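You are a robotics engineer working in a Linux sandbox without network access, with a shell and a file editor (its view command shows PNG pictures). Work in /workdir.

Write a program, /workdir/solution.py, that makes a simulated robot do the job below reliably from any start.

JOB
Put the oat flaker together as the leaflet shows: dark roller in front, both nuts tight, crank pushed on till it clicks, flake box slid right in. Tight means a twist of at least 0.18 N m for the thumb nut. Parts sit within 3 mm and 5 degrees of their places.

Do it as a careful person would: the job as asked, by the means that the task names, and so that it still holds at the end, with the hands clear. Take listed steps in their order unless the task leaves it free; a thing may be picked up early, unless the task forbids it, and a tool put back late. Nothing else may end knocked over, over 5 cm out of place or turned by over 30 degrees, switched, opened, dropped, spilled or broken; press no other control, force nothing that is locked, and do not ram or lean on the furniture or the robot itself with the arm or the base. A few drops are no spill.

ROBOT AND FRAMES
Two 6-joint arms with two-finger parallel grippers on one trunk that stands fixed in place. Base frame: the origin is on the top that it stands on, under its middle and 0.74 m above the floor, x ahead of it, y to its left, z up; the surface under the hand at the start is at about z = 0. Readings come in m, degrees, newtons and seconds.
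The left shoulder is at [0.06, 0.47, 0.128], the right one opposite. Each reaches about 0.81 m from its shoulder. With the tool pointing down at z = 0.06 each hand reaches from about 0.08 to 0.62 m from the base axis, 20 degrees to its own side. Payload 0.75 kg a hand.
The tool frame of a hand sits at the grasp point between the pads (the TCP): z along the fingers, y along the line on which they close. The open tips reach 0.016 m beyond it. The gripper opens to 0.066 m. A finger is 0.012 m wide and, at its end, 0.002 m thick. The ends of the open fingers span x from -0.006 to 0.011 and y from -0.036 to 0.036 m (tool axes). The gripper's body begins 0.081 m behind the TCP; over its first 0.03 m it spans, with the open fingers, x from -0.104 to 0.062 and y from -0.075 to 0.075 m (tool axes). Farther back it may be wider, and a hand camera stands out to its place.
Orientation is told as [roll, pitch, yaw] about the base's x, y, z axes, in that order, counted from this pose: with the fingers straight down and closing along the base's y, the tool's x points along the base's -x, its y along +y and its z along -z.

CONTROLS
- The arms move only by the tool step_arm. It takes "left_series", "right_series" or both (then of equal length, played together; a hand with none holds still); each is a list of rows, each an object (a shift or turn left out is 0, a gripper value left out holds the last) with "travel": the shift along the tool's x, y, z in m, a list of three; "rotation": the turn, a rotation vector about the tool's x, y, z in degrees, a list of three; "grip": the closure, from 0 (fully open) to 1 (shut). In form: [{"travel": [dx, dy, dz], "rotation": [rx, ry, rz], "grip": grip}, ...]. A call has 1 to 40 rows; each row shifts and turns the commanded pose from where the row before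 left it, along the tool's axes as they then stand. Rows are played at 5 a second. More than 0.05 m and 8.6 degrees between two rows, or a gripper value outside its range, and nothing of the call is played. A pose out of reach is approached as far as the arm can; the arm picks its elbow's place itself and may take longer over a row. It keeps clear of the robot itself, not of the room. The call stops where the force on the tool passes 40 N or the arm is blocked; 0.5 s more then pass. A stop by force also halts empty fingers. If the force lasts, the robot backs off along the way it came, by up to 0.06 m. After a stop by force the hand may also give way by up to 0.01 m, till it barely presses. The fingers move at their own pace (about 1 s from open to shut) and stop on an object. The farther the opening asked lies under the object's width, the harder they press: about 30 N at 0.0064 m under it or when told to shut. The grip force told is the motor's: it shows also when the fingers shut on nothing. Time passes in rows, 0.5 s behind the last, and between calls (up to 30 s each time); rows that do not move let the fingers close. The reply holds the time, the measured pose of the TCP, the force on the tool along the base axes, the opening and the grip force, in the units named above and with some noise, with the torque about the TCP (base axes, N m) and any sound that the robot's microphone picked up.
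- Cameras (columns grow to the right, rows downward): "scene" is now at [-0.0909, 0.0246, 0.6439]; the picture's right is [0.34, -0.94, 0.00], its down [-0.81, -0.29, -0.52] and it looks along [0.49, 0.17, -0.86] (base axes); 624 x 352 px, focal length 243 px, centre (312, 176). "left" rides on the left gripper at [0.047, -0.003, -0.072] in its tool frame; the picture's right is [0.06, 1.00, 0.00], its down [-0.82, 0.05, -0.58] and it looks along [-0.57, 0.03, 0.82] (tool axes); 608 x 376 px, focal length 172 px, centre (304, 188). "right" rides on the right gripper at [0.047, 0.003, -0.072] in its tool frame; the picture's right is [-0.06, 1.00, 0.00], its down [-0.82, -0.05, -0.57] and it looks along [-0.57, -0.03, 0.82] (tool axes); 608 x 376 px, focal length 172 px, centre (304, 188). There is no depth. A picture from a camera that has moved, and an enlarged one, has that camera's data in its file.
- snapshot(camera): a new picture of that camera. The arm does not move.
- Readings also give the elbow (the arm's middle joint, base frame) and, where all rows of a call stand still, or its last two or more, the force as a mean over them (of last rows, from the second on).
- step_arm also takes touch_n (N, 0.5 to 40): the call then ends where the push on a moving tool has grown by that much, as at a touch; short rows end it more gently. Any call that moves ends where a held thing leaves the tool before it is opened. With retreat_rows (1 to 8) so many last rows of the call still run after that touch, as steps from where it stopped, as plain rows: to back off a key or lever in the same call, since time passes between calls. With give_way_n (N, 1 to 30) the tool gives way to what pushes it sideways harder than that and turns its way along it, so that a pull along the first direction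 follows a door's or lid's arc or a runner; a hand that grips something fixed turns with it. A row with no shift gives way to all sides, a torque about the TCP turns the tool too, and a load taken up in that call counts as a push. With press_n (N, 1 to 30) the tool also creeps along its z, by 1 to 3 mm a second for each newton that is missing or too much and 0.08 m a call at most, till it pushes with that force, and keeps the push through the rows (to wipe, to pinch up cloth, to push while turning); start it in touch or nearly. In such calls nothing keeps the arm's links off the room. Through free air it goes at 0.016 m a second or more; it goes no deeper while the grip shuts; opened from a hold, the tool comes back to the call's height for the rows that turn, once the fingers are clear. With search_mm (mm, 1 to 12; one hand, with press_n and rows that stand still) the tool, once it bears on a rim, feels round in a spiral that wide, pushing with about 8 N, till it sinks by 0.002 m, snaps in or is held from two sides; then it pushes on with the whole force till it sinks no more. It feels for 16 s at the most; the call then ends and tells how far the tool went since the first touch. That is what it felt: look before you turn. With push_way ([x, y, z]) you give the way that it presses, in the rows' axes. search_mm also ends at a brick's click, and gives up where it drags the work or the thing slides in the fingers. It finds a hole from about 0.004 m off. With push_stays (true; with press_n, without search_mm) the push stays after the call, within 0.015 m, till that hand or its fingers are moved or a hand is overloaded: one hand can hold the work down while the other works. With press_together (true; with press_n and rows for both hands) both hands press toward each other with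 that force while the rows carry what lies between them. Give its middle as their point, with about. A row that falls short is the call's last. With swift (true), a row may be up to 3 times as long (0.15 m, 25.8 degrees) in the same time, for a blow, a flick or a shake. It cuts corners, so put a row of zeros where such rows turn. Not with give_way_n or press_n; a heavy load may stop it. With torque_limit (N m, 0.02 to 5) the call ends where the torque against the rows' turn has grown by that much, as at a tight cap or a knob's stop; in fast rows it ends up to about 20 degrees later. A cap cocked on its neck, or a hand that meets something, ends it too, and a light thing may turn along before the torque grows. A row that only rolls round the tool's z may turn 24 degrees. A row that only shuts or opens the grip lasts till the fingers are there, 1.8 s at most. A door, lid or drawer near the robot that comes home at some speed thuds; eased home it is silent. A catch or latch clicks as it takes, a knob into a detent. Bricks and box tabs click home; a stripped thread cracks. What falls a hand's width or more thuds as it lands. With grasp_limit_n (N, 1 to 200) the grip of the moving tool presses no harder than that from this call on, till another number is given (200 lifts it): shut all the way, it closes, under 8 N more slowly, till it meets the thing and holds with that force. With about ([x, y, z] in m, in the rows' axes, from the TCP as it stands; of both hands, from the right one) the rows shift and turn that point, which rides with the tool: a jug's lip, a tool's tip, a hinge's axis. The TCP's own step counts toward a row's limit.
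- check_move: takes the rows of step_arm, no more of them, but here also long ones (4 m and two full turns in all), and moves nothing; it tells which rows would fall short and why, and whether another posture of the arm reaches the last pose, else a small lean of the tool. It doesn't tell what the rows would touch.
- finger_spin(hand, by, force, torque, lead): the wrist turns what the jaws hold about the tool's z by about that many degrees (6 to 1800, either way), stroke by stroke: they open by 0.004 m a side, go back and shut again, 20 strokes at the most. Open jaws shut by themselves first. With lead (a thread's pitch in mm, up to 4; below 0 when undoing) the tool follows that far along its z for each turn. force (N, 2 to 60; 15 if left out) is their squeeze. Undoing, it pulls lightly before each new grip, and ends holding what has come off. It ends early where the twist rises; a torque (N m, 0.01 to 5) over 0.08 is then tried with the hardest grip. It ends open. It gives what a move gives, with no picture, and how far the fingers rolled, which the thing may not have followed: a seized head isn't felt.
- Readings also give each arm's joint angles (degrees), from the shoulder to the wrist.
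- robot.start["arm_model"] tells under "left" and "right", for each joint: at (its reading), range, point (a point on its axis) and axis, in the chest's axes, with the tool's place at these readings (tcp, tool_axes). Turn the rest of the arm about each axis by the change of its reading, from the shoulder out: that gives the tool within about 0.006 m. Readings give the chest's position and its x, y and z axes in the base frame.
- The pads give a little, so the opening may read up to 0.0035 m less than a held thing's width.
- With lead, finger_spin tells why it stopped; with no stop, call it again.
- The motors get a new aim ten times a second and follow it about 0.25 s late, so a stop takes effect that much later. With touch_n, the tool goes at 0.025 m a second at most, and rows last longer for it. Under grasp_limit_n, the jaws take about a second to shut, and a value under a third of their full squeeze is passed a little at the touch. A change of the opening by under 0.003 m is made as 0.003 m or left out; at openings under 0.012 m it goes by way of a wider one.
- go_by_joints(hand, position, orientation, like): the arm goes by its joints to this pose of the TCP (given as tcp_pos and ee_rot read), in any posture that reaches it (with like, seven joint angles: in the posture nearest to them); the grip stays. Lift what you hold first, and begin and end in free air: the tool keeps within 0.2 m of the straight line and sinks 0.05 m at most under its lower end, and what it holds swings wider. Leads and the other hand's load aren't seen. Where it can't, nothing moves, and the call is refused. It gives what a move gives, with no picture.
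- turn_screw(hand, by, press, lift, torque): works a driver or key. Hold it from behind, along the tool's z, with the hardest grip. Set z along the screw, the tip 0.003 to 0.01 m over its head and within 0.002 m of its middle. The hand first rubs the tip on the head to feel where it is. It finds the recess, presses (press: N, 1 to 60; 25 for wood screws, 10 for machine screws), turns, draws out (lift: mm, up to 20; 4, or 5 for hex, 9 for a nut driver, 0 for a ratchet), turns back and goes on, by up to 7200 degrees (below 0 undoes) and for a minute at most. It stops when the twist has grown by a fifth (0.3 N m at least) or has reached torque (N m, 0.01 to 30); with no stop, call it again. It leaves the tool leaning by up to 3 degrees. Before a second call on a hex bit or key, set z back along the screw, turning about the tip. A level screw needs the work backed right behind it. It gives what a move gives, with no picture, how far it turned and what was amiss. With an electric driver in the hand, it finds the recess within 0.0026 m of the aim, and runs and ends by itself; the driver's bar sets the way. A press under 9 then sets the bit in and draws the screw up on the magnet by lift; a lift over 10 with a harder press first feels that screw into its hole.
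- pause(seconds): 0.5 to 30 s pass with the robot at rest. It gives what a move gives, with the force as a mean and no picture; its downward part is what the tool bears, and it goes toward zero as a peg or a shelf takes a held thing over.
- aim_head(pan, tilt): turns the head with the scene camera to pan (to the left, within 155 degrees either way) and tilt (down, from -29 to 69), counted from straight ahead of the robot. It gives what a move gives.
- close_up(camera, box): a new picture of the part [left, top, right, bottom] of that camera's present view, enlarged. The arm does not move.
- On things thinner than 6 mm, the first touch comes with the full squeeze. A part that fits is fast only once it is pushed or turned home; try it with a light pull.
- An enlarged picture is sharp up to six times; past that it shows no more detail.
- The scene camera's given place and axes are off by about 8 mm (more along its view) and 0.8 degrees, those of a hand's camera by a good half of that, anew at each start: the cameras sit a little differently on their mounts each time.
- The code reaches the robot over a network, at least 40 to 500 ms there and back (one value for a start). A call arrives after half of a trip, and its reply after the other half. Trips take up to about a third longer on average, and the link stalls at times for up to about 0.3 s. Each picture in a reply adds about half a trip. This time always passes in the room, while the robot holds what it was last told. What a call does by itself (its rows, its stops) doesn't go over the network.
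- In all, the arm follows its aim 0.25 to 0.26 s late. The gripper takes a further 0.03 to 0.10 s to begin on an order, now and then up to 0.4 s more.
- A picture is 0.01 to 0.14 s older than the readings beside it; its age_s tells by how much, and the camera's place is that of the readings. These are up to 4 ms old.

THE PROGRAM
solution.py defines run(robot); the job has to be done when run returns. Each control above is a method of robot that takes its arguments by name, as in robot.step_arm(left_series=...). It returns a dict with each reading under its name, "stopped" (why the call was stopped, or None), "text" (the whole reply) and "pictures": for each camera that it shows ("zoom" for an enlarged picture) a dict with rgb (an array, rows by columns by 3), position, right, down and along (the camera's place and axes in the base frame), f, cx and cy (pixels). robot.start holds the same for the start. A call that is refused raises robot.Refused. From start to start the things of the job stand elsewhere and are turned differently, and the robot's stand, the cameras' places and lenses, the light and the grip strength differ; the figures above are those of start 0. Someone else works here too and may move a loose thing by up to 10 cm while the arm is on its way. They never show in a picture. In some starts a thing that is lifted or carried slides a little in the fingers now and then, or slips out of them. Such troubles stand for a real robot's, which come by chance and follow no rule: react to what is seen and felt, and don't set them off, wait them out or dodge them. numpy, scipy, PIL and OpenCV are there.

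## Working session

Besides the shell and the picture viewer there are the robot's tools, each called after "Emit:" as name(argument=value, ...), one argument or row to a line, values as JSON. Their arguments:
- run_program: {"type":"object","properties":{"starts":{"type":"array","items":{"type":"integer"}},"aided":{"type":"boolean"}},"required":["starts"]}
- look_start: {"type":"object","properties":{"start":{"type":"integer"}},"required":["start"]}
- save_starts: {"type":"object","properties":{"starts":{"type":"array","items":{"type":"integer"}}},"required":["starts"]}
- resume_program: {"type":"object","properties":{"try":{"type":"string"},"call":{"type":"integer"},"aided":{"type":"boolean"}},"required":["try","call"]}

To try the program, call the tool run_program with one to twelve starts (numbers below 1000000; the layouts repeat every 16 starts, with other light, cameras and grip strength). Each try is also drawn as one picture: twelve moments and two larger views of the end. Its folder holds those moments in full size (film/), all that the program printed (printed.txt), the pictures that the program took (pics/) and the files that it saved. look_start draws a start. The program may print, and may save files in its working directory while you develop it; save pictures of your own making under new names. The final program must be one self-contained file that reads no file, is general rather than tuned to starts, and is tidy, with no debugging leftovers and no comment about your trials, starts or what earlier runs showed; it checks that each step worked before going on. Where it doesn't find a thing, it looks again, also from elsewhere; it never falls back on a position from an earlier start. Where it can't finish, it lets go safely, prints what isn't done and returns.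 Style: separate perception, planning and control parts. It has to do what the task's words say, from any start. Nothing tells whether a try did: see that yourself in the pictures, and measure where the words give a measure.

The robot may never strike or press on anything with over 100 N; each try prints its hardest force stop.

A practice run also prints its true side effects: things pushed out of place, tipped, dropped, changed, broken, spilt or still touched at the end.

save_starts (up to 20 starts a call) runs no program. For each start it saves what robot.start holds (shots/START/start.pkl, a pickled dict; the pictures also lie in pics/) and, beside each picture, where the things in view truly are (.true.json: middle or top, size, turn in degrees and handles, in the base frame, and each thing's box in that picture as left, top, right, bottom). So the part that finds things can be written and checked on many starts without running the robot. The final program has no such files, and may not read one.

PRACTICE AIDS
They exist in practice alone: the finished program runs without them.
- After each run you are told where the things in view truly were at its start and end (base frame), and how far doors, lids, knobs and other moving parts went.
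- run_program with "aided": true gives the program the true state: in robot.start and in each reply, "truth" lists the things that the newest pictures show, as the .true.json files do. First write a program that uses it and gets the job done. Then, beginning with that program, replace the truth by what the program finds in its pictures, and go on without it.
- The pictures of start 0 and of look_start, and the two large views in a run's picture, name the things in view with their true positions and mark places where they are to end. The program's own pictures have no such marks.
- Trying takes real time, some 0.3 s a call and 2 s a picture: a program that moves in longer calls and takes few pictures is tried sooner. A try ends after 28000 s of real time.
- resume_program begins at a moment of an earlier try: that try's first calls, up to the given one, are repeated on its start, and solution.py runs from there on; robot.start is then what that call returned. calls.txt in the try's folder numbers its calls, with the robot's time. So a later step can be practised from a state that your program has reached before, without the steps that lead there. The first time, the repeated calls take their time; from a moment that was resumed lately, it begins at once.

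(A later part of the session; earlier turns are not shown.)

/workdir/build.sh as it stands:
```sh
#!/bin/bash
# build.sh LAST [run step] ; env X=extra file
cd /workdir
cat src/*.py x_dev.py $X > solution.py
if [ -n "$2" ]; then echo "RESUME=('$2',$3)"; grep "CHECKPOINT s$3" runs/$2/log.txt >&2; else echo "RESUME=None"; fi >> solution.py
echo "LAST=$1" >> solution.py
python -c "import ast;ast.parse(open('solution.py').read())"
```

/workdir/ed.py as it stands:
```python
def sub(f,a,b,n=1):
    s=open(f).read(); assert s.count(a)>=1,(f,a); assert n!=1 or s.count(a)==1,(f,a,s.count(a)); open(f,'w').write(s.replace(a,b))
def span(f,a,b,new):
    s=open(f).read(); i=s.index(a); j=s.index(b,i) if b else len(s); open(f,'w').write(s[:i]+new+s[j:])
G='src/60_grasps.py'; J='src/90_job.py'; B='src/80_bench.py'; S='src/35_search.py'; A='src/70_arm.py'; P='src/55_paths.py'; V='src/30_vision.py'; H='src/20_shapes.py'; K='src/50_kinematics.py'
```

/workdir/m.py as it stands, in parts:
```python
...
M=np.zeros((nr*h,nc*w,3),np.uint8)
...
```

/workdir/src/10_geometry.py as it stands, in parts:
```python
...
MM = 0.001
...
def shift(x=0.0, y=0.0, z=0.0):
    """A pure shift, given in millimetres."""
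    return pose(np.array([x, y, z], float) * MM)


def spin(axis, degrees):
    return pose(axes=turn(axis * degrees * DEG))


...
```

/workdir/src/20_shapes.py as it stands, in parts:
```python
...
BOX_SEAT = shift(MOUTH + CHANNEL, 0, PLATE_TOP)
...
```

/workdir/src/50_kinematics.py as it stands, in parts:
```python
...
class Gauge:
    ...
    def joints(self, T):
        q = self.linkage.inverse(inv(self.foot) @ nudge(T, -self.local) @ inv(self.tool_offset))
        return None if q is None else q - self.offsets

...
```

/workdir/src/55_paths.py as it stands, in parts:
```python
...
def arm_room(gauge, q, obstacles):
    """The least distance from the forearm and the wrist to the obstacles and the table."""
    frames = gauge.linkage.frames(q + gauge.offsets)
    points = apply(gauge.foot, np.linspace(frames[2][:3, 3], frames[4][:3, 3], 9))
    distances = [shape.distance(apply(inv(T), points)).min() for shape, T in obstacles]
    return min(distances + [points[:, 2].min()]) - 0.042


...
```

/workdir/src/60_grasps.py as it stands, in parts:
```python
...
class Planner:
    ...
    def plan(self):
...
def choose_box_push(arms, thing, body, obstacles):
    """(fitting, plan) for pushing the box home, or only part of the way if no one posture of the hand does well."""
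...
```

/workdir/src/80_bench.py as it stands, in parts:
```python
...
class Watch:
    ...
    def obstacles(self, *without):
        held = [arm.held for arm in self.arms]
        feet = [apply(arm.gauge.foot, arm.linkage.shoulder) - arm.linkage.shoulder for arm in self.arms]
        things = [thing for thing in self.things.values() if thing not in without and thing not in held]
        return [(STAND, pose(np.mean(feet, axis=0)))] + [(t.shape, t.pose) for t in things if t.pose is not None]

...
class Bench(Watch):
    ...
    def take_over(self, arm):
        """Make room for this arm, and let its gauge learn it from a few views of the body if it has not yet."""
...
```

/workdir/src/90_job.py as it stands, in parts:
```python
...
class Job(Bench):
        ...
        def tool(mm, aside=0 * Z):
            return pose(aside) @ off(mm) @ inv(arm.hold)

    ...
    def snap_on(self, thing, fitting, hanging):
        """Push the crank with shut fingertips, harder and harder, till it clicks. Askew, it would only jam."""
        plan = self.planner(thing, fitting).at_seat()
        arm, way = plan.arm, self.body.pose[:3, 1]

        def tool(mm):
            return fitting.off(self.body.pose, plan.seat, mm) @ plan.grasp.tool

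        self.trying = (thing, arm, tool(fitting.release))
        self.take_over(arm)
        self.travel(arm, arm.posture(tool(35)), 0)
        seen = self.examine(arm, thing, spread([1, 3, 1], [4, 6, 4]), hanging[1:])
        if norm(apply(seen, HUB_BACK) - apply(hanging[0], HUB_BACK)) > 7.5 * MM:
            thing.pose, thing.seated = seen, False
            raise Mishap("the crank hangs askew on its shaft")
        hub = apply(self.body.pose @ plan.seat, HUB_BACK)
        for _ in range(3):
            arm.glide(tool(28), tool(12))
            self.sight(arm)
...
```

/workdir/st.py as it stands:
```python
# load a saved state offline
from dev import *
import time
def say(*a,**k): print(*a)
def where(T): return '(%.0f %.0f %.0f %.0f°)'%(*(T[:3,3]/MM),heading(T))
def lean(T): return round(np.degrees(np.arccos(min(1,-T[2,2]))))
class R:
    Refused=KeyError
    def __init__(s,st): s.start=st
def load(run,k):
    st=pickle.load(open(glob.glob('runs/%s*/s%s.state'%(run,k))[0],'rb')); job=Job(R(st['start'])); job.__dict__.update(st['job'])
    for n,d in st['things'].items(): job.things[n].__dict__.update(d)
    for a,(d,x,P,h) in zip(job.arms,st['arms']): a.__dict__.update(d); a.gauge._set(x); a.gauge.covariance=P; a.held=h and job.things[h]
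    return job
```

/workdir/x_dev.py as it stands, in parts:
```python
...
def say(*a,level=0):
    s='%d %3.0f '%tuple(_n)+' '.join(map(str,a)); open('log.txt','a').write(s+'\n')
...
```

```bash
cd /workdir && cat > q14.py <<'E'
from st import *
rng=np.random.default_rng(1)
for run in sys.argv[1:]:
    job=load(run,8); box=job.things['flake box']; body=job.body.pose; t0=time.time(); s=run
    for a in job.arms: a.q=a.parking.copy(); a.opening=66
    box.seated=True
    for out in (2,6,12,20,28,36,45,55,68):
        box.pose=body@shift(-out,rng.uniform(-3,3))@BOX_SEAT@spin(Z,rng.uniform(-2,2))
        try: fit,plan=choose_box_push(job.arms,box,body,job.obstacles(box))
        except Trouble as e: s+=' FAIL at %d'%out; continue
        tools=fit.tools(body,plan.seat,plan.grasp); qs=[plan.arm.gauge.joints(T) for T in tools]
        ar=min(arm_room(plan.arm.gauge,q,job.obstacles()) for q in qs)/MM
        s+=' [%d:%s%.0f c%.1f a%.0f]'%(out,plan.arm.side[0],fit.entry,plan.cost,ar)
    print(s,'%.0fs'%(time.time()-t0),flush=True)
E
(python q14.py 049_start59 049_start57 049_start56 > tmp/a.txt &) ; python q14.py 047_start43 044_start35 045_start44; sleep 20; cat tmp/a.txt
```

```text
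047_start43 [2:l2 c3.0 a9] [6:l6 c2.9 a6] [12:l12 c7.0 a7] [20:l20 c8.0 a2] [28:l13 c4.0 a12] [36:l7 c2.9 a10] [45:l20 c5.3 a4] [55:l13 c5.9 a11] [68:l13 c5.2 a14] 78s
044_start35 [2:r2 c5.2 a16] [6:r6 c5.5 a10] [12:r12 c5.3 a26] [20:r20 c5.9 a18] [28:r20 c5.0 a13] [36:r20 c4.8 a28] [45:r20 c4.8 a15] [55:r20 c4.4 a26] [68:l20 c3.5 a23] 74s
045_start44 [2:l2 c2.8 a6] [6:l6 c2.8 a11] [12:l12 c3.0 a9] [20:l20 c3.0 a10] [28:l28 c5.2 a26] [36:l36 c5.5 a12] [45:l45 c5.5 a6] [55:l30 c3.0 a29] [68:r30 c3.2 a30] 40s
049_start59 [2:l2 c3.0 a9] [6:l6 c3.0 a6] [12:r12 c7.0 a6] [20:l20 c10.7 a1] [28:l13 c4.0 a11] [36:l7 c2.9 a10] [45:l20 c5.4 a4] [55:l7 c3.0 a9] [68:l13 c5.2 a13] 92s
049_start57 [2:r2 c5.5 a12] [6:r6 c5.6 a8] [12:r12 c5.9 a27] [20:r20 c5.9 a16] [28:r20 c4.4 a11] [36:r20 c4.8 a27] [45:r30 c5.5 a6] [55:r20 c4.1 a25] [68:l20 c4.7 a25] 73s
049_start56 [2:l2 c2.8 a12] [6:r6 c2.4 a25] [12:l12 c3.0 a16] [20:l20 c2.8 a6] [28:l28 c3.0 a8] [36:l36 c5.5 a18] [45:l45 c5.5 a11] [55:l55 c5.5 a12] [68:l45 c3.1 a10] 32s
```

```bash
cd /workdir && python - <<'E'
from ed import *
sub(J,'''        self.take_over(arm)
        say("PUSH"''','''        self.trying = (thing, arm, tool(0))
        self.take_over(arm)
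        say("PUSH"''')
E
./build.sh 9 && cat src/35_search.py
```

```text
# ======================================================================================
# Perception: finding things on the table
# ======================================================================================

TABLE = np.array([[-0.03, -0.56], [0.72, 0.62]])
FLAT = np.array([1, 1, 0.15, 0.15, 0.15, 1])
ON_TABLE = spread(5, 6) * FLAT
CONVINCING = 0.4


class Thing:
    """Something on the table: its shape, the colour that gives it away, and the turn after which it looks the same.

    Rests are the poses in which it lies as a rule, falls those in which it may lie once it has fallen."""

    def __init__(self, name, shape, stuff, period, rests=(np.eye(4),), falls=()):
        self.name, self.shape, self.stuff, self.period = name, shape, stuff, period
        self.rests, self.falls = list(rests), [lying(shape, T) for T in falls]
        self.fixture = shape in (BODY, LEAFLET, REST)
        self.rolls = shape in (DARK_ROLLER, PALE_ROLLER)
        self.mark = next(piece for piece in shape.pieces if piece.stuff == stuff).corners.mean(0)
        self.pose, self.seated, self.clues, self.failures = None, False, [], []

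    def lose(self, near):
        """Forget the pose; near is where to look first."""
        self.pose, self.seated, self.clues = None, False, [near * [1, 1, 0]]

    def aloft(self):
        """Whether it is up on the body rather than on the table."""
        return self.pose[2, 3] > 0.06

    def reach(self):
        """The radius round the middle of its coloured patch within which all of it lies, with room to spare."""
        return 1.4 * np.linalg.norm(self.shape.corners - self.mark, axis=1).max() + 0.012


def lying(shape, T):
    """The shape turned by T and set down on the table."""
    return pose(-Z * apply(T, shape.corners)[:, 2].min()) @ T


def make_things():
    rollers = [shift(z=26), shift(z=18)]
    things = [Thing("body", BODY, "wood", 360), Thing("leaflet", LEAFLET, "white", 360),
              Thing("pale roller", PALE_ROLLER, "white", 180, rollers),
              Thing("dark roller", DARK_ROLLER, "black", 360, rollers),
              Thing("hopper", HOPPER, "green", 180), Thing("flake box", BOX, "wood", 360),
              Thing("crank", CRANK, "red", 360, [shift(z=10), shift(z=10) @ spin(X, 180)]),
              Thing("roller rest", REST, "wood", 180)]
    for which in ("first", "second"):
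        things += [Thing(which + " keeper", KEEPER, "white", 180, falls=[spin(X, angle) for angle in (90, 180)]),
                   Thing(which + " nut", NUT, "brass", 15, falls=[spin(Y, angle) for angle in (90, 180, 38)])]
    return {thing.name: thing for thing in things}


def on_table(points):
    return np.all((points[..., :2] > TABLE[0]) & (points[..., :2] < TABLE[1]), axis=-1)


def free_mask(picture, stuff, level, screens):
    """Pixels of the stuff's colour that lie over the table and belong to none of the screens."""
    pixels = np.stack(np.meshgrid(np.arange(picture.width), np.arange(picture.height)), axis=2)
    mask = picture.mask(stuff) & on_table(picture.on_level(pixels, level))
    for shape, T, margin in screens:
        mask &= picture.outline(shape, T, grow=int(margin > 0) + 1) == 0
    return mask


def seeds(picture, thing, screens):
    """Places on the table where patches of the thing's colour show, those of the likeliest size first."""
    rest = thing.rests[0]
    level = apply(rest, thing.mark)[2]
    mask = cv2.morphologyEx(free_mask(picture, thing.stuff, level, screens).astype(np.uint8), cv2.MORPH_CLOSE,
                            np.ones((3, 3), np.uint8))
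    _, _, stats, centres = cv2.connectedComponentsWithStats(mask)
    found = []
    for area, centre in zip(stats[1:, cv2.CC_STAT_AREA], centres[1:]):
        place = picture.on_level(centre, level)
        guess = pose(place - apply(rest, thing.mark)) @ rest
        share = area / max(picture.outline(thing.shape, guess, thing.stuff).sum(), 1)
        if area >= 5 and 0.08 < share < 4:
            found.append((abs(np.log(share)), place))
    return [place for _, place in sorted(found, key=lambda seed: seed[0])[:6]]


def match_on_table(picture, thing, rest, seed, screens):
    """The best (score, pose) pairs for the thing lying near the seed."""
    mark = apply(rest, thing.mark)
    seed = picture.on_level(picture.project(seed), mark[2])
    view = picture.towards(seed, thing.reach(), 96)
    yaws = np.arange(0, thing.period if rest is thing.rests[0] else 360, 15 if thing.shape.radius < 0.06 else 7.5)
    guesses = [pose(seed) @ spin(Z, yaw) @ pose(-mark) @ rest for yaw in yaws]
    return [(score, pose(view.on_level(view.project(seed) + pixels, seed[2]) - seed) @ T)
            for score, T, pixels in match_outline(view, thing.shape, guesses, screens, 20)[:3]]


def merit(picture, shape, fit, screens):
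    """How well a fit agrees with the picture, in its edges and in its colours: from 0 to 1."""
    if fit.count < 20:
        return 0
    view = picture.towards(apply(fit.pose, shape.middle), 1.3 * shape.radius, 96)
    colours = match_outline(view, shape, [fit.pose], screens, 0)
    return fit.support * colours[0][0] if colours else 0


def recognise(picture, thing, rest, seed, screens):
    """(merit, pose) of the best fit for the thing lying near the seed."""
    results = [(0, None)]
    for score, guess in match_on_table(picture, thing, rest, seed, screens):
        if score > 0.2:
            rough = np.clip((2 * MM + 0.04 * thing.shape.radius) / picture.pixel_size(seed), 2, 14)
            fit = fit_shape([picture], thing.shape, guess, 1.3 * ON_TABLE, screens, np.geomspace(rough, 1, 7))
            results.append((merit(picture, thing.shape, fit, screens), fit.pose))
    return max(results, key=lambda result: result[0])


def still_there(picture, thing, screens):
    """False if much of the thing's place is in view and does not have its colour."""
    inner = picture.outline(thing.shape, thing.pose, thing.stuff) > 0
    shown = inner.copy()
    for shape, T, _ in screens:
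        if shape is not REST:
            shown &= picture.outline(shape, T, grow=1) == 0
    return shown.sum() <= 0.5 * inner.sum() or picture.mask(thing.stuff)[shown].mean() > 0.3


def fit_standing(picture, shape, seed, upright, doubt, screens):
    """Fit a large thing that stands round the seed, turned by up to 45 degrees from the pose upright."""
    view = picture.towards(seed, 1.3 * shape.radius, 120)
    guesses = [pose(seed) @ spin(Z, yaw) @ pose(-seed) @ upright for yaw in range(-45, 46, 5)]
    fits = []
    for _, T, pixels in match_outline(view, shape, guesses, screens, 25)[:4]:
        guess = pose(view.on_level(view.project(seed) + pixels, seed[2]) - seed) @ T
        fits.append(fit_shape([picture], shape, guess, doubt, screens, np.geomspace(11, 1, 9)))
    return max(fits, key=lambda fit: fit.support)


def broadest_patch(picture, stuff, level, size, screens):
    """The place over the table round which most of the stuff's colour shows."""
    mask = free_mask(picture, stuff, level, screens).astype(np.float32)
    side = int(size / picture.pixel_size(np.array([0.4, 0, level])))
    return picture.on_level(np.array(cv2.minMaxLoc(cv2.blur(mask, (side, side)))[3]), level)


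def levelling(camera, body):
    """The correction to a camera's pose that makes the body, as that camera sees it, stand on the table."""
    eye = camera[:3, 3]
    upright = pose(eye) @ pose(axes=turn(np.cross(body[:3, 2], Z))) @ pose(-eye)
    way = 0.3 * camera[:3, 2] - Z
    return pose(-way * (upright @ body)[2, 3] / way[2]) @ upright
```

Emit:
run_program(
  starts=[72,75,52,60,73,61,63,49],
)

```text
start 72: the program ran to its end; ended at 1261 s after 643 calls; force stops 0; side effects: none; picture: runs/050_start72/film.png
truly, at the start (base frame, m): dark drive roller middle [0.178, 0.282, 0.026], turned 173.0 degrees; pale roller middle [0.254, 0.281, 0.026], turned 173.0 degrees; bearing keeper middle [0.401, 0.173, 0.024], turned -179.0 degrees; bearing keeper middle [0.53, 0.025, 0.024], turned -119.0 degrees; hopper middle [0.48, -0.134, 0.028], turned -13.0 degrees; flake box middle [0.266, 0.456, 0.022], turned 121.0 degrees; thumb nut middle [0.231, -0.195, 0.007], turned -105.0 degrees; thumb nut middle [0.156, -0.234, 0.007], turned -45.0 degrees; crank middle [0.16, -0.089, 0.01], turned 27.0 degrees; roller rest middle [0.215, 0.286, 0.006], turned -97.0 degrees; leaflet middle [0.57, 0.427, 0.133], turned -94.0 degrees
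truly, at the end (base frame, m): dark drive roller middle [0.301, 0.043, 0.098], turned 180.0 degrees; hopper middle [0.32, 0.051, 0.18], turned -90.0 degrees; flake box middle [0.293, 0.048, 0.03], turned -90.0 degrees; thumb nut middle [0.244, 0.05, 0.164], turned -66.0 degrees; thumb nut middle [0.396, 0.05, 0.164], turned -159.0 degrees; crank middle [0.301, -0.042, 0.067], turned 180.0 degrees; roller rest middle [0.216, 0.286, 0.006], turned -97.0 degrees; leaflet middle [0.57, 0.427, 0.133], turned -94.0 degrees; lid middle [0.67, -0.48, 0.167], turned -90.0 degrees

start 75: the program ran to its end; ended at 1265 s after 619 calls; force stops 0; side effects: none; picture: runs/050_start75/film.png
truly, at the start (base frame, m): dark drive roller middle [0.127, 0.146, 0.026], turned -176.0 degrees; pale roller middle [0.202, 0.16, 0.026], turned -176.0 degrees; bearing keeper middle [0.499, 0.081, 0.024], turned -155.0 degrees; bearing keeper middle [0.407, 0.127, 0.024], turned 68.0 degrees; hopper middle [0.452, -0.218, 0.028], turned 21.0 degrees; flake box middle [0.375, 0.337, 0.022], turned 76.0 degrees; thumb nut middle [0.34, -0.212, 0.007], turned -100.0 degrees; thumb nut middle [0.23, -0.302, 0.007], turned 69.0 degrees; crank middle [0.205, -0.205, 0.01], turned -16.0 degrees; roller rest middle [0.162, 0.157, 0.006], turned -86.0 degrees; leaflet middle [0.65, 0.23, 0.133], turned -90.0 degrees
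truly, at the end (base frame, m): dark drive roller middle [0.302, -0.007, 0.098], turned 180.0 degrees; bearing keeper middle [0.32, -0.04, 0.128], turned -91.0 degrees; hopper middle [0.32, 0.0, 0.18], turned -90.0 degrees; flake box middle [0.293, 0.001, 0.03], turned -90.0 degrees; thumb nut middle [0.396, 0.0, 0.164], turned 166.0 degrees; thumb nut middle [0.244, 0.0, 0.164], turned -131.0 degrees; crank middle [0.302, -0.092, 0.067], turned 178.0 degrees; roller rest middle [0.163, 0.157, 0.006], turned -86.0 degrees; lid middle [0.67, -0.53, 0.167], turned -90.0 degrees

start 52: the program ran to its end; ended at 559 s after 334 calls; force stops 0; side effects: none; picture: runs/050_start52/film.png
truly, at the start (base frame, m): dark drive roller middle [0.196, 0.213, 0.026], turned 149.0 degrees; pale roller middle [0.266, 0.181, 0.026], turned 149.0 degrees; bearing keeper middle [0.436, 0.141, 0.024], turned 146.0 degrees; bearing keeper middle [0.441, 0.252, 0.024], turned -124.0 degrees; hopper middle [0.483, -0.176, 0.028], turned 34.0 degrees; flake box middle [0.246, 0.432, 0.022], turned 157.0 degrees; thumb nut middle [0.221, -0.276, 0.007], turned -100.0 degrees; thumb nut middle [0.327, -0.26, 0.007], turned 82.0 degrees; crank middle [0.272, -0.161, 0.01], turned -22.0 degrees; roller rest middle [0.232, 0.201, 0.006], turned -121.0 degrees
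truly, at the end (base frame, m): 
on.py", line 1810, in spot
    raise Mishap(f"the {thing.name} is no longer where it was")
<run_path>.Mishap: the first nut is no longer where it was

start 60: the program ran to its end; ended at 1184 s after 576 calls; force stops 0; side effects: none; picture: runs/050_start60/film.png
truly, at the start (base frame, m): dark drive roller middle [0.153, 0.258, 0.026], turned 154.0 degrees; pale roller middle [0.225, 0.232, 0.026], turned 154.0 degrees; bearing keeper middle [0.368, 0.197, 0.024], turned 44.0 degrees; bearing keeper middle [0.492, 0.063, 0.024], turned 50.0 degrees; hopper middle [0.517, -0.07, 0.028], turned 54.0 degrees; flake box middle [0.357, 0.358, 0.022], turned 175.0 degrees; thumb nut middle [0.302, -0.122, 0.007], turned -67.0 degrees; thumb nut middle [0.388, -0.233, 0.007], turned -177.0 degrees; crank middle [0.148, -0.077, 0.01], turned -21.0 degrees; roller rest middle [0.189, 0.25, 0.006], turned -116.0 degrees; leaflet middle [0.62, 0.37, 0.133], turned -87.0 degrees
truly, at the end (base frame, m): bearing keeper middle [0.32, 0.011, 0.128], turned 90.0 degrees; hopper middle [0.321, 0.05, 0.18], turned 90.0 degrees; flake box middle [0.293, 0.048, 0.03], turned -90.0 degrees; thumb nut middle [0.244, 0.05, 0.164], turned 135.0 degrees; thumb nut middle [0.396, 0.05, 0.164], turned 179.0 degrees; crank middle [0.302, -0.042, 0.067], turned 7.0 degrees; roller rest middle [0.19, 0.249, 0.006], turned -116.0 degrees; leaflet middle [0.62, 0.37, 0.133], turned -87.0 degrees; lid middle [0.67, -0.48, 0.167], turned -90.0 degrees

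start 73: the program ran to its end; ended at 1427 s after 729 calls; force stops 1, the hardest at 50 N; side effects: none; picture: runs/050_start73/film.png
truly, at the start (base frame, m): dark drive roller middle [0.216, 0.128, 0.026], turned -171.0 degrees; pale roller middle [0.289, 0.148, 0.026], turned -171.0 degrees; bearing keeper middle [0.296, -0.139, 0.024], turned 73.0 degrees; bearing keeper middle [0.383, 0.164, 0.024], turned 144.0 degrees; hopper middle [0.451, -0.208, 0.028], turned 84.0 degrees; flake box middle [0.335, 0.316, 0.022], turned 14.0 degrees; thumb nut middle [0.225, -0.212, 0.007], turned -105.0 degrees; thumb nut middle [0.286, -0.198, 0.007], turned -107.0 degrees; crank middle [0.092, -0.227, 0.01], turned 27.0 degrees; leaflet middle [0.536, 0.15, 0.133], turned -91.0 degrees
truly, at the end (base frame, m): bearing keeper middle [0.271, -0.088, 0.128], turned 90.0 degrees; hopper middle [0.27, -0.05, 0.18], turned -90.0 degrees; flake box middle [0.243, -0.048, 0.03], turned -90.0 degrees; thumb nut middle [0.194, -0.05, 0.164], turned 67.0 degrees; thumb nut middle [0.346, -0.05, 0.164], turned 176.0 degrees; crank middle [0.251, -0.142, 0.067], turned 2.0 degrees; roller rest middle [0.251, 0.142, 0.006], turned -81.0 degrees; lid middle [0.62, -0.58, 0.167], turned -90.0 degrees; leaflet middle [0.536, 0.15, 0.133], turned -91.0 degrees

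start 61: the program ran to its end; ended at 1617 s after 796 calls; force stops 0; side effects: none; picture: runs/050_start61/film.png
truly, at the start (base frame, m): dark drive roller middle [0.248, 0.208, 0.026], turned -171.0 degrees; pale roller middle [0.322, 0.228, 0.026], turned -171.0 degrees; bearing keeper middle [0.561, 0.097, 0.024], turned -98.0 degrees; bearing keeper middle [0.474, 0.4, 0.024], turned -31.0 degrees; hopper middle [0.538, -0.08, 0.028], turned 142.0 degrees; flake box middle [0.329, 0.412, 0.022], turned -123.0 degrees; thumb nut middle [0.202, -0.192, 0.007], turned -73.0 degrees; thumb nut middle [0.423, -0.232, 0.007], turned -55.0 degrees; crank middle [0.331, -0.142, 0.01], turned 0.0 degrees; roller rest middle [0.283, 0.222, 0.006], turned -81.0 degrees
truly, at the end (base frame, m): dark drive roller middle [0.351, 0.044, 0.098], turned -180.0 degrees; hopper middle [0.371, 0.05, 0.18], turned 90.0 degrees; flake box middle [0.343, 0.048, 0.03], turned -90.0 degrees; thumb nut middle [0.294, 0.05, 0.164], turned 103.0 degrees; thumb nut middle [0.446, 0.05, 0.164], turned -32.0 degrees; crank middle [0.351, -0.042, 0.067], turned 179.0 degrees; roller rest middle [0.283, 0.222, 0.006], turned -81.0 degrees; leaflet middle [0.645, 0.36, 0.133], turned -90.0 degrees

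start 63: the program ran to its end; ended at 1384 s after 740 calls; force stops 0; side effects: none; picture: runs/050_start63/film.png
truly, at the start (base frame, m): dark drive roller middle [0.269, 0.265, 0.026], turned -179.0 degrees; pale roller middle [0.344, 0.275, 0.026], turned -179.0 degrees; bearing keeper middle [0.114, 0.129, 0.024], turned 134.0 degrees; bearing keeper middle [0.442, 0.196, 0.024], turned 15.0 degrees; hopper middle [0.383, -0.102, 0.028], turned -22.0 degrees; flake box middle [0.314, 0.458, 0.022], turned 12.0 degrees; thumb nut middle [0.191, -0.199, 0.007], turned 179.0 degrees; thumb nut middle [0.237, -0.203, 0.007], turned -104.0 degrees; crank middle [0.217, -0.056, 0.01], turned -32.0 degrees; roller rest middle [0.305, 0.274, 0.006], turned -89.0 degrees
truly, at the end (base frame, m): bearing keeper middle [0.27, 0.06, 0.128], turned -91.0 degrees; hopper middle [0.27, 0.1, 0.18], turned -90.0 degrees; flake box middle [0.094, 0.096, 0.034], turned 0.0 degrees; thumb nut middle [0.346, 0.1, 0.164], turned 150.0 degrees; thumb nut middle [0.194, 0.1, 0.164], turned 42.0 degrees; crank middle [0.253, 0.008, 0.067], turned 0.0 degrees; roller rest middle [0.305, 0.274, 0.006], turned -89.0 degrees; lid middle [0.62, -0.43, 0.167], turned -90.0 degrees; glass storage jar middle [0.62, -0.43, 0.082], turned -90.0 degrees
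on.py", line 1810, in spot
    raise Mishap(f"the {thing.name} is no longer where it was")
<run_path>.Mishap: the flake box is no longer where it was

start 49: the program ran to its end; ended at 1346 s after 644 calls; force stops 0; side effects: none; picture: runs/050_start49/film.png
truly, at the start (base frame, m): dark drive roller middle [0.162, 0.228, 0.026], turned -158.0 degrees; pale roller middle [0.229, 0.265, 0.026], turned -158.0 degrees; bearing keeper middle [0.503, 0.252, 0.024], turned 120.0 degrees; bearing keeper middle [0.514, 0.159, 0.024], turned -126.0 degrees; hopper middle [0.442, -0.169, 0.028], turned -171.0 degrees; flake box middle [0.298, 0.465, 0.022], turned -121.0 degrees; thumb nut middle [0.321, -0.08, 0.007], turned -58.0 degrees; thumb nut middle [0.241, -0.164, 0.007], turned 146.0 degrees; crank middle [0.157, 0.036, 0.01], turned 13.0 degrees; roller rest middle [0.193, 0.25, 0.006], turned -68.0 degrees; leaflet middle [0.693, 0.353, 0.133], turned -97.0 degrees
truly, at the end (base frame, m): hopper middle [0.37, 0.1, 0.18], turned -90.0 degrees; flake box middle [0.343, 0.098, 0.03], turned -90.0 degrees; thumb nut middle [0.446, 0.1, 0.164], turned -170.0 degrees; thumb nut middle [0.294, 0.1, 0.164], turned -43.0 degrees; crank middle [0.351, 0.008, 0.067], turned 179.0 degrees; roller rest middle [0.193, 0.25, 0.006], turned -68.0 degrees
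```

```bash
cd /workdir; for s in 72 75 60 73 61 49; do echo == $s; grep -E "TROUBLE|!!" runs/050_start$s/log.txt | grep -vE "snap|as much as was asked" | cut -c1-170 | tail -12; done; echo; sed -n '/CHECKPOINT s5/,$p' runs/050_start52/log.txt | grep -vE "sight|move|File|\^\^" | cut -c1-170 | head -70
```

```text
== 72
351 649 TROUBLE Mishap('the second nut is no longer where it was')
== 75
== 60
== 73
616 1143    !! step_arm stopped in row 1 (right hand): the force on the tool passed its limit at 50 N (the readings are from after the stop); the commanded pose is now th
617 1144 TROUBLE Trouble('the fingers missed the crank')
== 61
261 410    !! step_arm stopped in row 4 (left hand): the held thing left the tool; the commanded pose is now the measured one
261 410 TROUBLE Mishap('the first nut slipped out of the fingers')
== 49
594 1227    !! step_arm heard: thud / stopped in row 6 (left hand): the held thing left the tool; the commanded pose is now the measured one
594 1227 TROUBLE Mishap('the flake box slipped out of the fingers')

178 248 CHECKPOINT s5 call 178
179 248 PLAN first nut right 2.7 direct lean 0 tilt 0
182 264   spot first nut [  1.7  -0.9   1.0 | 0.08 -0.23 -0.18] 0.76 0.91 209
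185 266   spot first nut [ -0.3   0.3   0.3 | 0.01  0.04 -0.06] 0.77 0.95 209
188 269   spot first nut [  0.1  -0.2  -0.6 | 0.17 -0.00 -0.80] 0.67 0.91 212
188 269   at grasp [ -0.9   1.5   0.9 | 0.21 -0.05 -0.92]
191 272   spot first nut [ -0.1   0.1   0.2 | 0.08  0.02 -0.12] 0.67 0.94 212
191 272   at grasp [  0.6  -0.4  -0.2 | 0.10  0.06 -0.18]
192 274   closed 24.4 of 24.5
193 276    !! step_arm stopped in row 4 (right hand): the held thing left the tool; the commanded pose is now the measured one
193 276    STOP stopped in row 4 (right hand): the held thing left the tool; the commanded pose is now the measured one
193 276 TROUBLE Mishap('the first nut slipped out of the fingers')
197 279 search first nut [0.72 0.44 0.73 0.58] (232 -239 14 -151°)
200 282 search first nut [0.74 0.29 0.79 0.55] (233 -240 14 -150°)
200 282 PLAN first nut right 14.3 (398 -375 13 -90°) lean 140 tilt 0
203 295   spot first nut [ -0.5   0.3  -0.3 |-0.31  0.17 -0.04] 0.75 0.95 128
206 297   spot first nut [  0.2   0.2  -0.2 |-0.16  0.14 -0.41] 0.73 0.95 128
209 300   spot first nut [ -0.1   0.2   0.1 | 0.12 -0.12 -0.91] 0.68 0.96 134
209 300   at grasp [ -0.3  -0.4   0.1 | 0.03  0.08 -0.91]
210 302   closed 24.8 of 24.5
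213 303   hold first nut [  0.8  -0.1  -0.6 |-0.07 -0.25 -0.17] 0.97 [  1.1  -0.1  -0.9 |-0.40 -1.06 -1.00] 0.98 116 w 24.8
216 309   hold first nut [  0.4  -0.1  -0.0 | 0.23  0.12  0.09] 0.91 [  0.4  -0.1  -0.0 | 0.41  0.15  0.16] 0.91 111 w 24.8
217 312   put down [  2.5  -0.9   0.0 | 0.03 -0.33  0.45] [-1.1   0.3   5.5   0.06  0.05  0.03]
221 315   spot first nut [  0.0  -3.9   0.2 |-0.17 -0.03  1.57] 0.42 0.83 155
221 315 PLAN first nut right 8.5 (105 -25 0 120°) lean 50 tilt 0
224 329   spot first nut [  0.1  -0.9   1.1 |-0.05 -0.08 -0.05] 0.60 0.93 187
227 331   spot first nut [  0.0   0.1   0.2 |-0.00  0.02 -0.12] 0.59 0.88 187
230 334   spot first nut [  0.1   0.3   0.2 | 0.00  0.12 -0.11] 0.50 0.83 188
230 334   at grasp [ -0.2   0.8   0.7 |-0.14  0.17 -0.11]
231 336   closed 23.9 of 24.5
234 337   hold first nut [  0.2  -0.2  -0.8 | 0.03 -0.33  0.04] 0.87 [  0.3  -0.2  -0.9 |-0.01 -0.28 -0.03] 0.85 155 w 23.9
234 337    way 6 tight 0.26
237 350   hold first nut [  0.7  -0.0   0.4 | 0.03 -1.10 -0.02] 0.91 [  0.7  -0.1   0.5 | 0.05 -1.17  0.00] 0.87 158 w 23.7
238 353   put down [ -1.4   0.7  -1.3 |-0.14 -0.14 -0.25] [-0.4  -1.1   4.4   0.    0.04  0.06]
242 356   spot first nut [ -0.1   0.8  -0.6 |-0.25 -0.13  0.71] 0.77 0.90 202
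242 356 PLAN first nut left 2.6 direct lean 0 tilt 0
246 380   spot first nut [ -1.7   1.6   1.6 |-0.14  0.01 -0.51] 0.75 0.91 209
249 382   spot first nut [  0.1  -0.1   0.2 | 0.06 -0.02  0.17] 0.77 0.94 212
252 385   spot first nut [ -0.1  -0.0   0.1 | 0.06  0.10  0.11] 0.72 0.94 212
252 385   at grasp [ -0.8  -1.5   1.1 |-0.12 -0.05 -0.09]
255 388   spot first nut [ -0.1   0.1  -0.0 | 0.13  0.02 -0.54] 0.70 0.90 209
255 388   at grasp [ -0.0  -0.3  -1.9 | 0.00  0.11 -0.19]
256 390   closed 23.9 of 24.5
257 392    !! step_arm stopped in row 4 (left hand): the held thing left the tool; the commanded pose is now the measured one
257 392    STOP stopped in row 4 (left hand): the held thing left the tool; the commanded pose is now the measured one
257 392 TROUBLE Mishap('the first nut slipped out of the fingers')
261 394 reclaim first nut [ -6.4  -6.2  -5.8 |-0.30  0.24  0.32] 0.25 215 col 0.02
265 399 search first nut [0.71 0.32 0.83 0.61] (139 -15 14 -179°)
265 399 PLAN first nut right 17.9 (402 -381 13 -149°) lean 134 tilt 0
268 417   spot first nut [ -0.2  -0.5  -0.5 |-0.15  0.79  0.36] 0.55 0.85 150
271 420   spot first nut [  0.1   0.0   0.0 | 0.09  0.35  0.37] 0.42 0.81 147
274 423   spot first nut [ -0.3  -0.2  -0.2 |-0.48  0.37  1.50] 0.09 0.81 158
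274 423 TROUBLE Mishap('the first nut is no longer where it was')
280 434 reclaim first nut [ -6.5  -5.9  -4.3 |-0.33  0.74  0.45] 0.26 215 col 0.01
284 439 search first nut [0.72 0.34 0.82 0.63] (139 -15 14 -179°)
284 439 PLAN first nut right 17.9 (402 -381 13 -149°) lean 134 tilt 0
287 458   spot first nut [ -0.0  -0.3  -0.5 |-0.00  0.80  1.12] 0.56 0.83 145
290 460   spot first nut [  0.1   0.1   0.0 | 0.05  0.32  0.11] 0.52 0.83 148
293 463   spot first nut [ -0.4  -0.4  -0.2 |-0.46  0.40 -0.48] 0.09 0.81 157
293 463 TROUBLE Mishap('the first nut is no longer where it was')
300 476 reclaim first nut [ -5.8  -5.0  -0.9 | 0.34  0.24  0.57] 0.24 215 col 0.00
304 480 search first nut [0.71 0.34 0.82 0.61] (139 -15 14 -178°)
304 480 PLAN first nut right 23.9 (402 -381 13 -149°) lean 134 tilt 0
307 507   spot first nut [  0.2  -1.4  -0.2 | 0.25  0.39 -0.37] 0.72 0.88 155
310 510   spot first nut [  0.1  -0.2  -0.3 |-0.14 -0.21 -1.01] 0.25 0.78 155
310 510 TROUBLE Mishap('the first nut is no longer where it was')
318 522 reclaim first nut [ -6.2  -6.0  -5.3 |-0.13  0.39  0.15] 0.25 215 col 0.00
322 527 search first nut [0.72 0.33 0.82 0.6 ] (139 -15 14 -179°)
322 527 PLAN first nut right 21.9 (402 -381 13 -149°) lean 134 tilt 0
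325 549   spot first nut [ -0.1  -1.2  -0.4 | 0.24  0.60 -0.20] 0.57 0.88 147
```

```bash
cd /workdir && sed -n '/CHECKPOINT s8/,$p' runs/050_start63/log.txt | grep -vE "sight|File|\^\^" | cut -c1-190 | head -90
```

```text
596 1023 CHECKPOINT s8 call 596
596 1023 box fitting 30 0
597 1023 PLAN flake box left 1.4 direct lean 16 tilt 0
598 1051    move right dq [ -39.78  -35.57  -21.58 -107.37   70.02 -108.38] err [-1.77 -0.23  0.16  1.18 -0.16 -1.72] F [ 0.   0.6 -2.8]
599 1053    move left dq [  1.81  17.06  26.35 -18.09 -36.19  -2.06] err [-0.08  1.08 -0.21 -0.11  0.32  0.06] F [ 0.7 -0.1  1.7]
600 1053   spot flake box [ -1.3  -1.6   1.9 |-0.24 -0.11  0.11] 0.80 0.89 569
601 1056    move left dq [ 0.12  1.19  2.84 -0.18 -5.23  1.47] err [ 0.03  0.23 -0.03 -0.32  0.05  0.53] F [-0.6 -0.2  2.4]
602 1056   spot flake box [ -0.2   0.1   0.3 | 0.14  0.01  0.09] 0.81 0.86 567
603 1058    move left dq [-0.11  3.9   2.64 -0.89 -6.44  1.71] err [ 0.04 -0.36  0.28  0.01 -0.23 -0.24] F [-0.4 -0.3  2.2]
604 1058   spot flake box [  0.3  -0.3  -0.3 |-0.11  0.01  0.01] 0.74 0.78 466
604 1058   at grasp [  0.6   0.6  -0.4 |-0.09  0.23  0.35]
605 1060   closed 57.3 of 58.0
606 1062    move left dq [ 0.   -5.94 -4.17  1.56  9.71 -3.25] err [ 0.02 -0.32  0.23  0.19 -0.26 -0.24] F [-0.2  0.1 -3.9]
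607 1062   hold flake box [ -0.2   0.0  -0.7 | 0.22 -0.20 -0.35] 0.80 [ -0.5   0.2  -0.8 | 1.10 -0.07 -0.15] 0.81 465 w 57.3
607 1062    way 6 tight 0.42
609 1078    !! step_arm heard: thud / stopped in row 4 (left hand): the held thing left the tool; the commanded pose is now the measured one
609 1078    STOP stopped in row 4 (left hand): the held thing left the tool; the commanded pose is now the measured one
609 1078 TROUBLE Mishap('the flake box slipped out of the fingers')
610 1079 box fitting 30 0
612 1098    move left dq [-83.41 -34.56   2.98  19.09  29.34  24.06] err [-1.47  0.03  0.34  1.13 -0.11 -1.23] F [ 3.3 -1.3  1.6]
618 1098 search flake box [0.11 0.04 0.42 0.06 0.12] (181 118 -0 17°)
618 1098 PLAN flake box left 3.1 direct lean 16 tilt 0
619 1120    move left dq [ 81.47  37.26   0.62 -18.9  -33.43  -7.28] err [ 0.03  0.9   0.3  -0.64  0.2   0.15] F [-0.3  0.4  1.5]
620 1120   spot flake box [  7.3   3.4   2.0 | 0.27 -1.19 -0.14] 0.39 0.57 553
620 1120 TROUBLE Mishap('the flake box is no longer where it was')
621 1122    move left dq [-0.02 -3.44 -5.46  0.66  8.5  -2.71] err [-0.23  0.15 -0.1   0.31  0.11 -0.33] F [ 0.  -1.  -2.2]
622 1123    move left dq [-0.03 -2.   -7.12  0.24  8.74 -2.6 ] err [ 0.06 -0.2   0.34  0.1  -0.22  0.02] F [-0.2  0.1 -1.6]
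623 1125    move left dq [-0.03 -0.53 -8.88 -0.15  9.03 -2.65] err [-0.07 -0.02  0.03 -0.22 -0.06  0.13] F [-0.1  0.2 -2.8]
623 1125 box fitting 30 0
625 1144    move left dq [-79.73 -32.3   20.09  17.53   7.19  16.45] err [-1.63 -0.38  0.9   1.47 -0.47 -1.23] F [ 4.1 -1.   2.1]
631 1144 search flake box [0.12 0.05 0.4  0.06 0.12] (187 120 -0 17°)
632 1150    move left dq [ 60.15   6.77   8.78  -2.33 -32.5   56.53] err [-0.02  0.69  0.12 -0.22  0.36 -0.07] F [0.3 0.5 2.1]
635 1150 search flake box [0.12 0.26] (167 101 0 15°)
636 1154    move left dq [-32.77  44.66 -59.68   0.41  28.73  -0.57] err [-0.36  0.4  -0.    0.71  0.16 -0.44] F [ 5.1 -4.3  1.8]
639 1154 search flake box [0.06 0.  ] (770 -337 -0 -85°)
640 1159    move left dq [ 38.62 -45.5   57.79  -0.86 -22.9    1.29] err [ 0.97 -0.17 -0.27 -1.45  0.09  1.54] F [ 1.  -3.4  1.5]
644 1159 search flake box [0.18 0.27 0.07] (182 105 1 14°)
645 1164    move left dq [-65.03  -6.99  -7.08   2.39  26.45 -57.15] err [-0.65 -0.23  0.78  0.96 -0.56 -0.95] F [ 0.2 -1.  -1.4]
646 1167    move right dq [ 63.83  22.96 -10.23   0.36 -12.41  58.13] err [-0.34  1.13  0.28  0.05  0.11 -0.09] F [-1.1 -3.3 -1.6]
649 1167 search flake box [0.29 0.  ] (39 92 1 -159°)
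650 1172    move right dq [-61.74 -24.14  10.12  -1.65  12.47 -56.38] err [-1.47 -0.22 -0.3   1.19 -0.08 -1.41] F [3.3 1.4 2.6]
651 1173    move left dq [ 35.99 -21.49  23.24  -1.68  -3.66  55.95] err [-0.08 -0.18 -0.34 -0.44  0.3  -0.02] F [ 1.  -1.   1.8]
654 1173 search flake box [0.01 0.03] (768 -226 -0 -120°)
655 1177    move left dq [-35.31  21.83 -23.73   1.17   4.02 -55.08] err [ 0.03  1.39  0.26  0.28 -0.15  0.09] F [-3.   0.1 -1.9]
656 1178    move right dq [ 35.7  -18.99  22.93   0.33  -3.21  57.96] err [-0.48 -0.25  0.05  0.2  -0.11 -0.43] F [1.4 1.  2.5]
661 1178 search flake box [0.13 0.05 0.01 0.02] (291 -570 0 135°)
662 1183    move right dq [-33.82  19.53 -22.78  -1.66   3.46 -56.23] err [ 0.79  1.04  0.57 -0.42 -0.24  0.62] F [-3.1 -0.5 -3.7]
663 1185    move left dq [ 34.56  -0.16  21.81  -0.89 -55.08  54.4 ] err [ 0.62 -0.72  0.06 -1.69  0.3   1.12] F [ 2.3 -2.2  1.4]
666 1185 search flake box [0.03 0.19] (216 -574 -0 58°)
667 1189    move left dq [-35.23  -0.7  -21.92   2.29  54.84 -55.62] err [-0.09 -0.44  0.56  0.71 -0.34  0.16] F [ 0.5 -0.8 -2.3]
668 1192    move right dq [ 33.2   43.78 -40.12   1.94  -4.9   56.34] err [ 0.17  0.49 -0.5  -0.41  0.58  0.46] F [-3.3 -4.6 -2.2]
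673 1192 search flake box [0.25 0.03 0.04 0.25] (130 117 -0 20°)
674 1197    move right dq [-34.23 -45.3   40.09  -1.1    4.68 -57.49] err [-1.65 -0.82 -0.09  0.85 -0.42 -1.66] F [4.  1.1 2.4]
675 1200    move left dq [  2.87  16.34  -2.63  -1.42 -15.42  53.86] err [-0.01  0.87 -0.07 -0.35  0.38 -0.2 ] F [-2.9  1.  -2.2]
676 1200 search flake box [] None
677 1202    move left dq [ -2.82 -16.97   2.34   1.05  15.3  -53.9 ] err [-0.38 -0.7  -0.01  0.61 -0.4  -0.14] F [ 3.2 -1.   0.9]
678 1204    move right dq [  5.22  18.86  -4.79   0.72 -12.61  59.23] err [0.16 1.13 0.13 0.36 0.18 0.04] F [-4.  -1.3 -1.6]
681 1204 search flake box [0.04 0.09] (461 -573 -0 112°)
682 1208    move right dq [ -3.71 -19.13   4.8   -1.91  12.95 -57.68] err [-0.42 -1.32  0.07 -0.18 -0.3  -0.25] F [2.8 1.4 2.4]
683 1211    move left dq [ 20.93  50.09 -43.06  -1.15 -22.9   54.6 ] err [ 0.    1.27  0.25 -0.58  0.3  -0.21] F [-4.9  3.7 -1.6]
686 1211 search flake box [0.31 0.08] (329 -598 -0 -173°)
687 1216    move left dq [-20.56 -51.    43.42   1.1   22.7  -54.28] err [-0.78 -1.38  0.58  1.04 -0.58 -0.44] F [ 3.4 -1.2  1.6]
688 1219    move right dq [ 20.83  54.03 -49.25   1.77 -18.13  57.44] err [ 0.23  2.11 -1.11  0.13  0.68  0.09] F [-6.3 -4.4 -3.4]
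692 1219 search flake box [0.11 0.06 0.05] (755 -169 -0 -90°)
693 1224    move right dq [-20.63 -54.72  50.12  -1.74  17.9  -57.49] err [-1.1  -2.01  0.61  0.45 -0.53 -0.98] F [2.6 0.8 1.5]
694 1227    move left dq [ -2.54  56.84 -56.41  -1.69  -0.98  54.76] err [-0.15  1.28 -0.05 -0.03 -0.04 -0.22] F [-4.1  0.5 -1.3]
695 1227 search flake box [] None
696 1230    move left dq [  3.46 -56.95  56.28   0.68   1.36 -54.2 ] err [ 0.85 -1.39 -0.07 -0.07  0.29  0.84] F [ 2.8 -0.1  1. ]
697 1233    move right dq [ -1.68  50.18 -45.04   1.1   -8.07  58.52] err [ 0.05  1.23  0.87  0.21 -0.18  0.06] F [-5.6 -1.3 -2.5]
700 1233 search flake box [0.08 0.12] (753 -393 -0 -90°)
700 1233 TROUBLE Mishap('the flake box is nowhere to be seen')
700 1233 box fitting 30 0
702 1254    move right dq [  2.75 -49.35  43.53  -1.77   8.8  -57.61] err [-0.02 -1.09 -0.29 -0.36 -0.06 -0.1 ] F [3.7 1.6 2.1]
708 1254 search flake box [0.1  0.05 0.44 0.08 0.1 ] (181 118 -0 17°)
708 1254 PLAN flake box left 3.6 direct lean 16 tilt 0
708 1254    way 5 tight 0.34
709 1279    move left dq [ 79.03  38.99   0.54 -17.42 -33.28  -9.63] err [-0.34  1.01  0.51 -0.44  0.07  0.3 ] F [-0.1 -0.1  1.6]
710 1279   spot flake box [  7.3   2.9   1.8 | 0.22 -1.16 -0.34] 0.37 0.53 551
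710 1279 TROUBLE Mishap('the flake box is no longer where it was')
711 1280    move left dq [-0.05 -3.37 -5.53  0.62  8.52 -2.67] err [ 0.09  0.1  -0.09  0.09  0.06  0.  ] F [-0.3 -0.3 -2.2]
712 1282    move left dq [-0.05 -1.97 -7.15  0.22  8.74 -2.59] err [ 0.04 -0.13  0.05  0.11 -0.02 -0.34] F [-0.7 -0.3 -2.6]
713 1283    move left dq [-0.05 -0.44 -8.99 -0.18  9.05 -2.66] err [-0.09 -0.09  0.32 -0.17 -0.5  -0.1 ] F [-0.5  4.5 -1.7]
713 1283 box fitting 30 0
715 1305    move left dq [-79.46 -32.92  20.59  17.35   7.07  16.76] err [-1.89 -0.31  0.36  1.39  0.06 -1.49] F [ 2.9 -0.6  0.7]
721 1305 search flake box [0.1  0.05 0.44 0.07 0.11] (181 118 -0 17°)
721 1305 PLAN flake box left 3.6 direct lean 16 tilt 0
721 1305    way 5 tight 0.36
722 1330    move left dq [ 81.79  37.94   0.1  -18.94 -33.02  -7.28] err [-0.14  0.84  0.33 -0.28 -0.    0.19] F [-0.6  0.2  0.6]
723 1330   spot flake box [  7.3   3.2   1.9 | 0.18 -1.18 -0.29] 0.36 0.52 552
723 1330 TROUBLE Mishap('the flake box is no longer where it was')
```

```bash
cd /workdir && cat m.py; ls runs/050_start63/pics | tail -n +1 | awk -F_ '$1>=606 && $1<=622' | grep png; python - <<'E'
import cv2,numpy as np,glob
d='/workdir/runs/050_start63/'
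a=cv2.imread(d+'k620.jpg'); fs=sorted(glob.glob(d+'pics/61[3-8]_*.png')); print(fs)
b=cv2.imread(fs[0]); b=cv2.resize(b,None,fx=2,fy=2)
w=max(a.shape[1],b.shape[1]); M=np.zeros((a.shape[0]+b.shape[0],w,3),np.uint8); M[:a.shape[0],:a.shape[1]]=a; M[a.shape[0]:,:b.shape[1]]=b
cv2.imwrite('/workdir/tmp/m.jpg',cv2.resize(M,None,fx=.8,fy=.8,interpolation=cv2.INTER_AREA))
E
```

```text
import sys,cv2,numpy as np,glob
# m.py run cols scale k1 k2 ...   montage of overlay pictures
run=glob.glob('/workdir/runs/%s*'%sys.argv[1])[0]; nc=int(sys.argv[2]); sc=float(sys.argv[3])
ims=[]
for k in sys.argv[4:]:
    crop=None
    if ':' in k: k,c=k.split(':'); crop=list(map(int,c.split(',')))
    f=next(g for d in range(9) for g in glob.glob(f'{run}/k{int(k)+d:03d}.jpg')) if k.isdigit() else glob.glob(f'{run}/{k}')[0]
    im=cv2.imread(f)
    if crop: im=im[crop[1]:crop[3],crop[0]:crop[2]]
    im=cv2.resize(im,None,fx=sc,fy=sc,interpolation=cv2.INTER_AREA); cv2.putText(im,k[-14:],(4,16),0,0.55,(0,255,255),2); ims.append(im)
h=max(i.shape[0] for i in ims); w=max(i.shape[1] for i in ims); nr=(len(ims)+nc-1)//nc
M=np.zeros((nr*h,nc*w,3),np.uint8)
for k,i in enumerate(ims): M[k//nc*h:k//nc*h+i.shape[0],k%nc*w:k%nc*w+i.shape[1]]=i
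cv2.imwrite('/workdir/tmp/m.jpg',M,[1,88]); print(M.shape)
607_right.png
609_right.png
613_right.png
615_right.png
617_right.png
619_right.png
622_right.png
['/workdir/runs/050_start63/pics/613_right.png', '/workdir/runs/050_start63/pics/615_right.png', '/workdir/runs/050_start63/pics/617_right.png']
```

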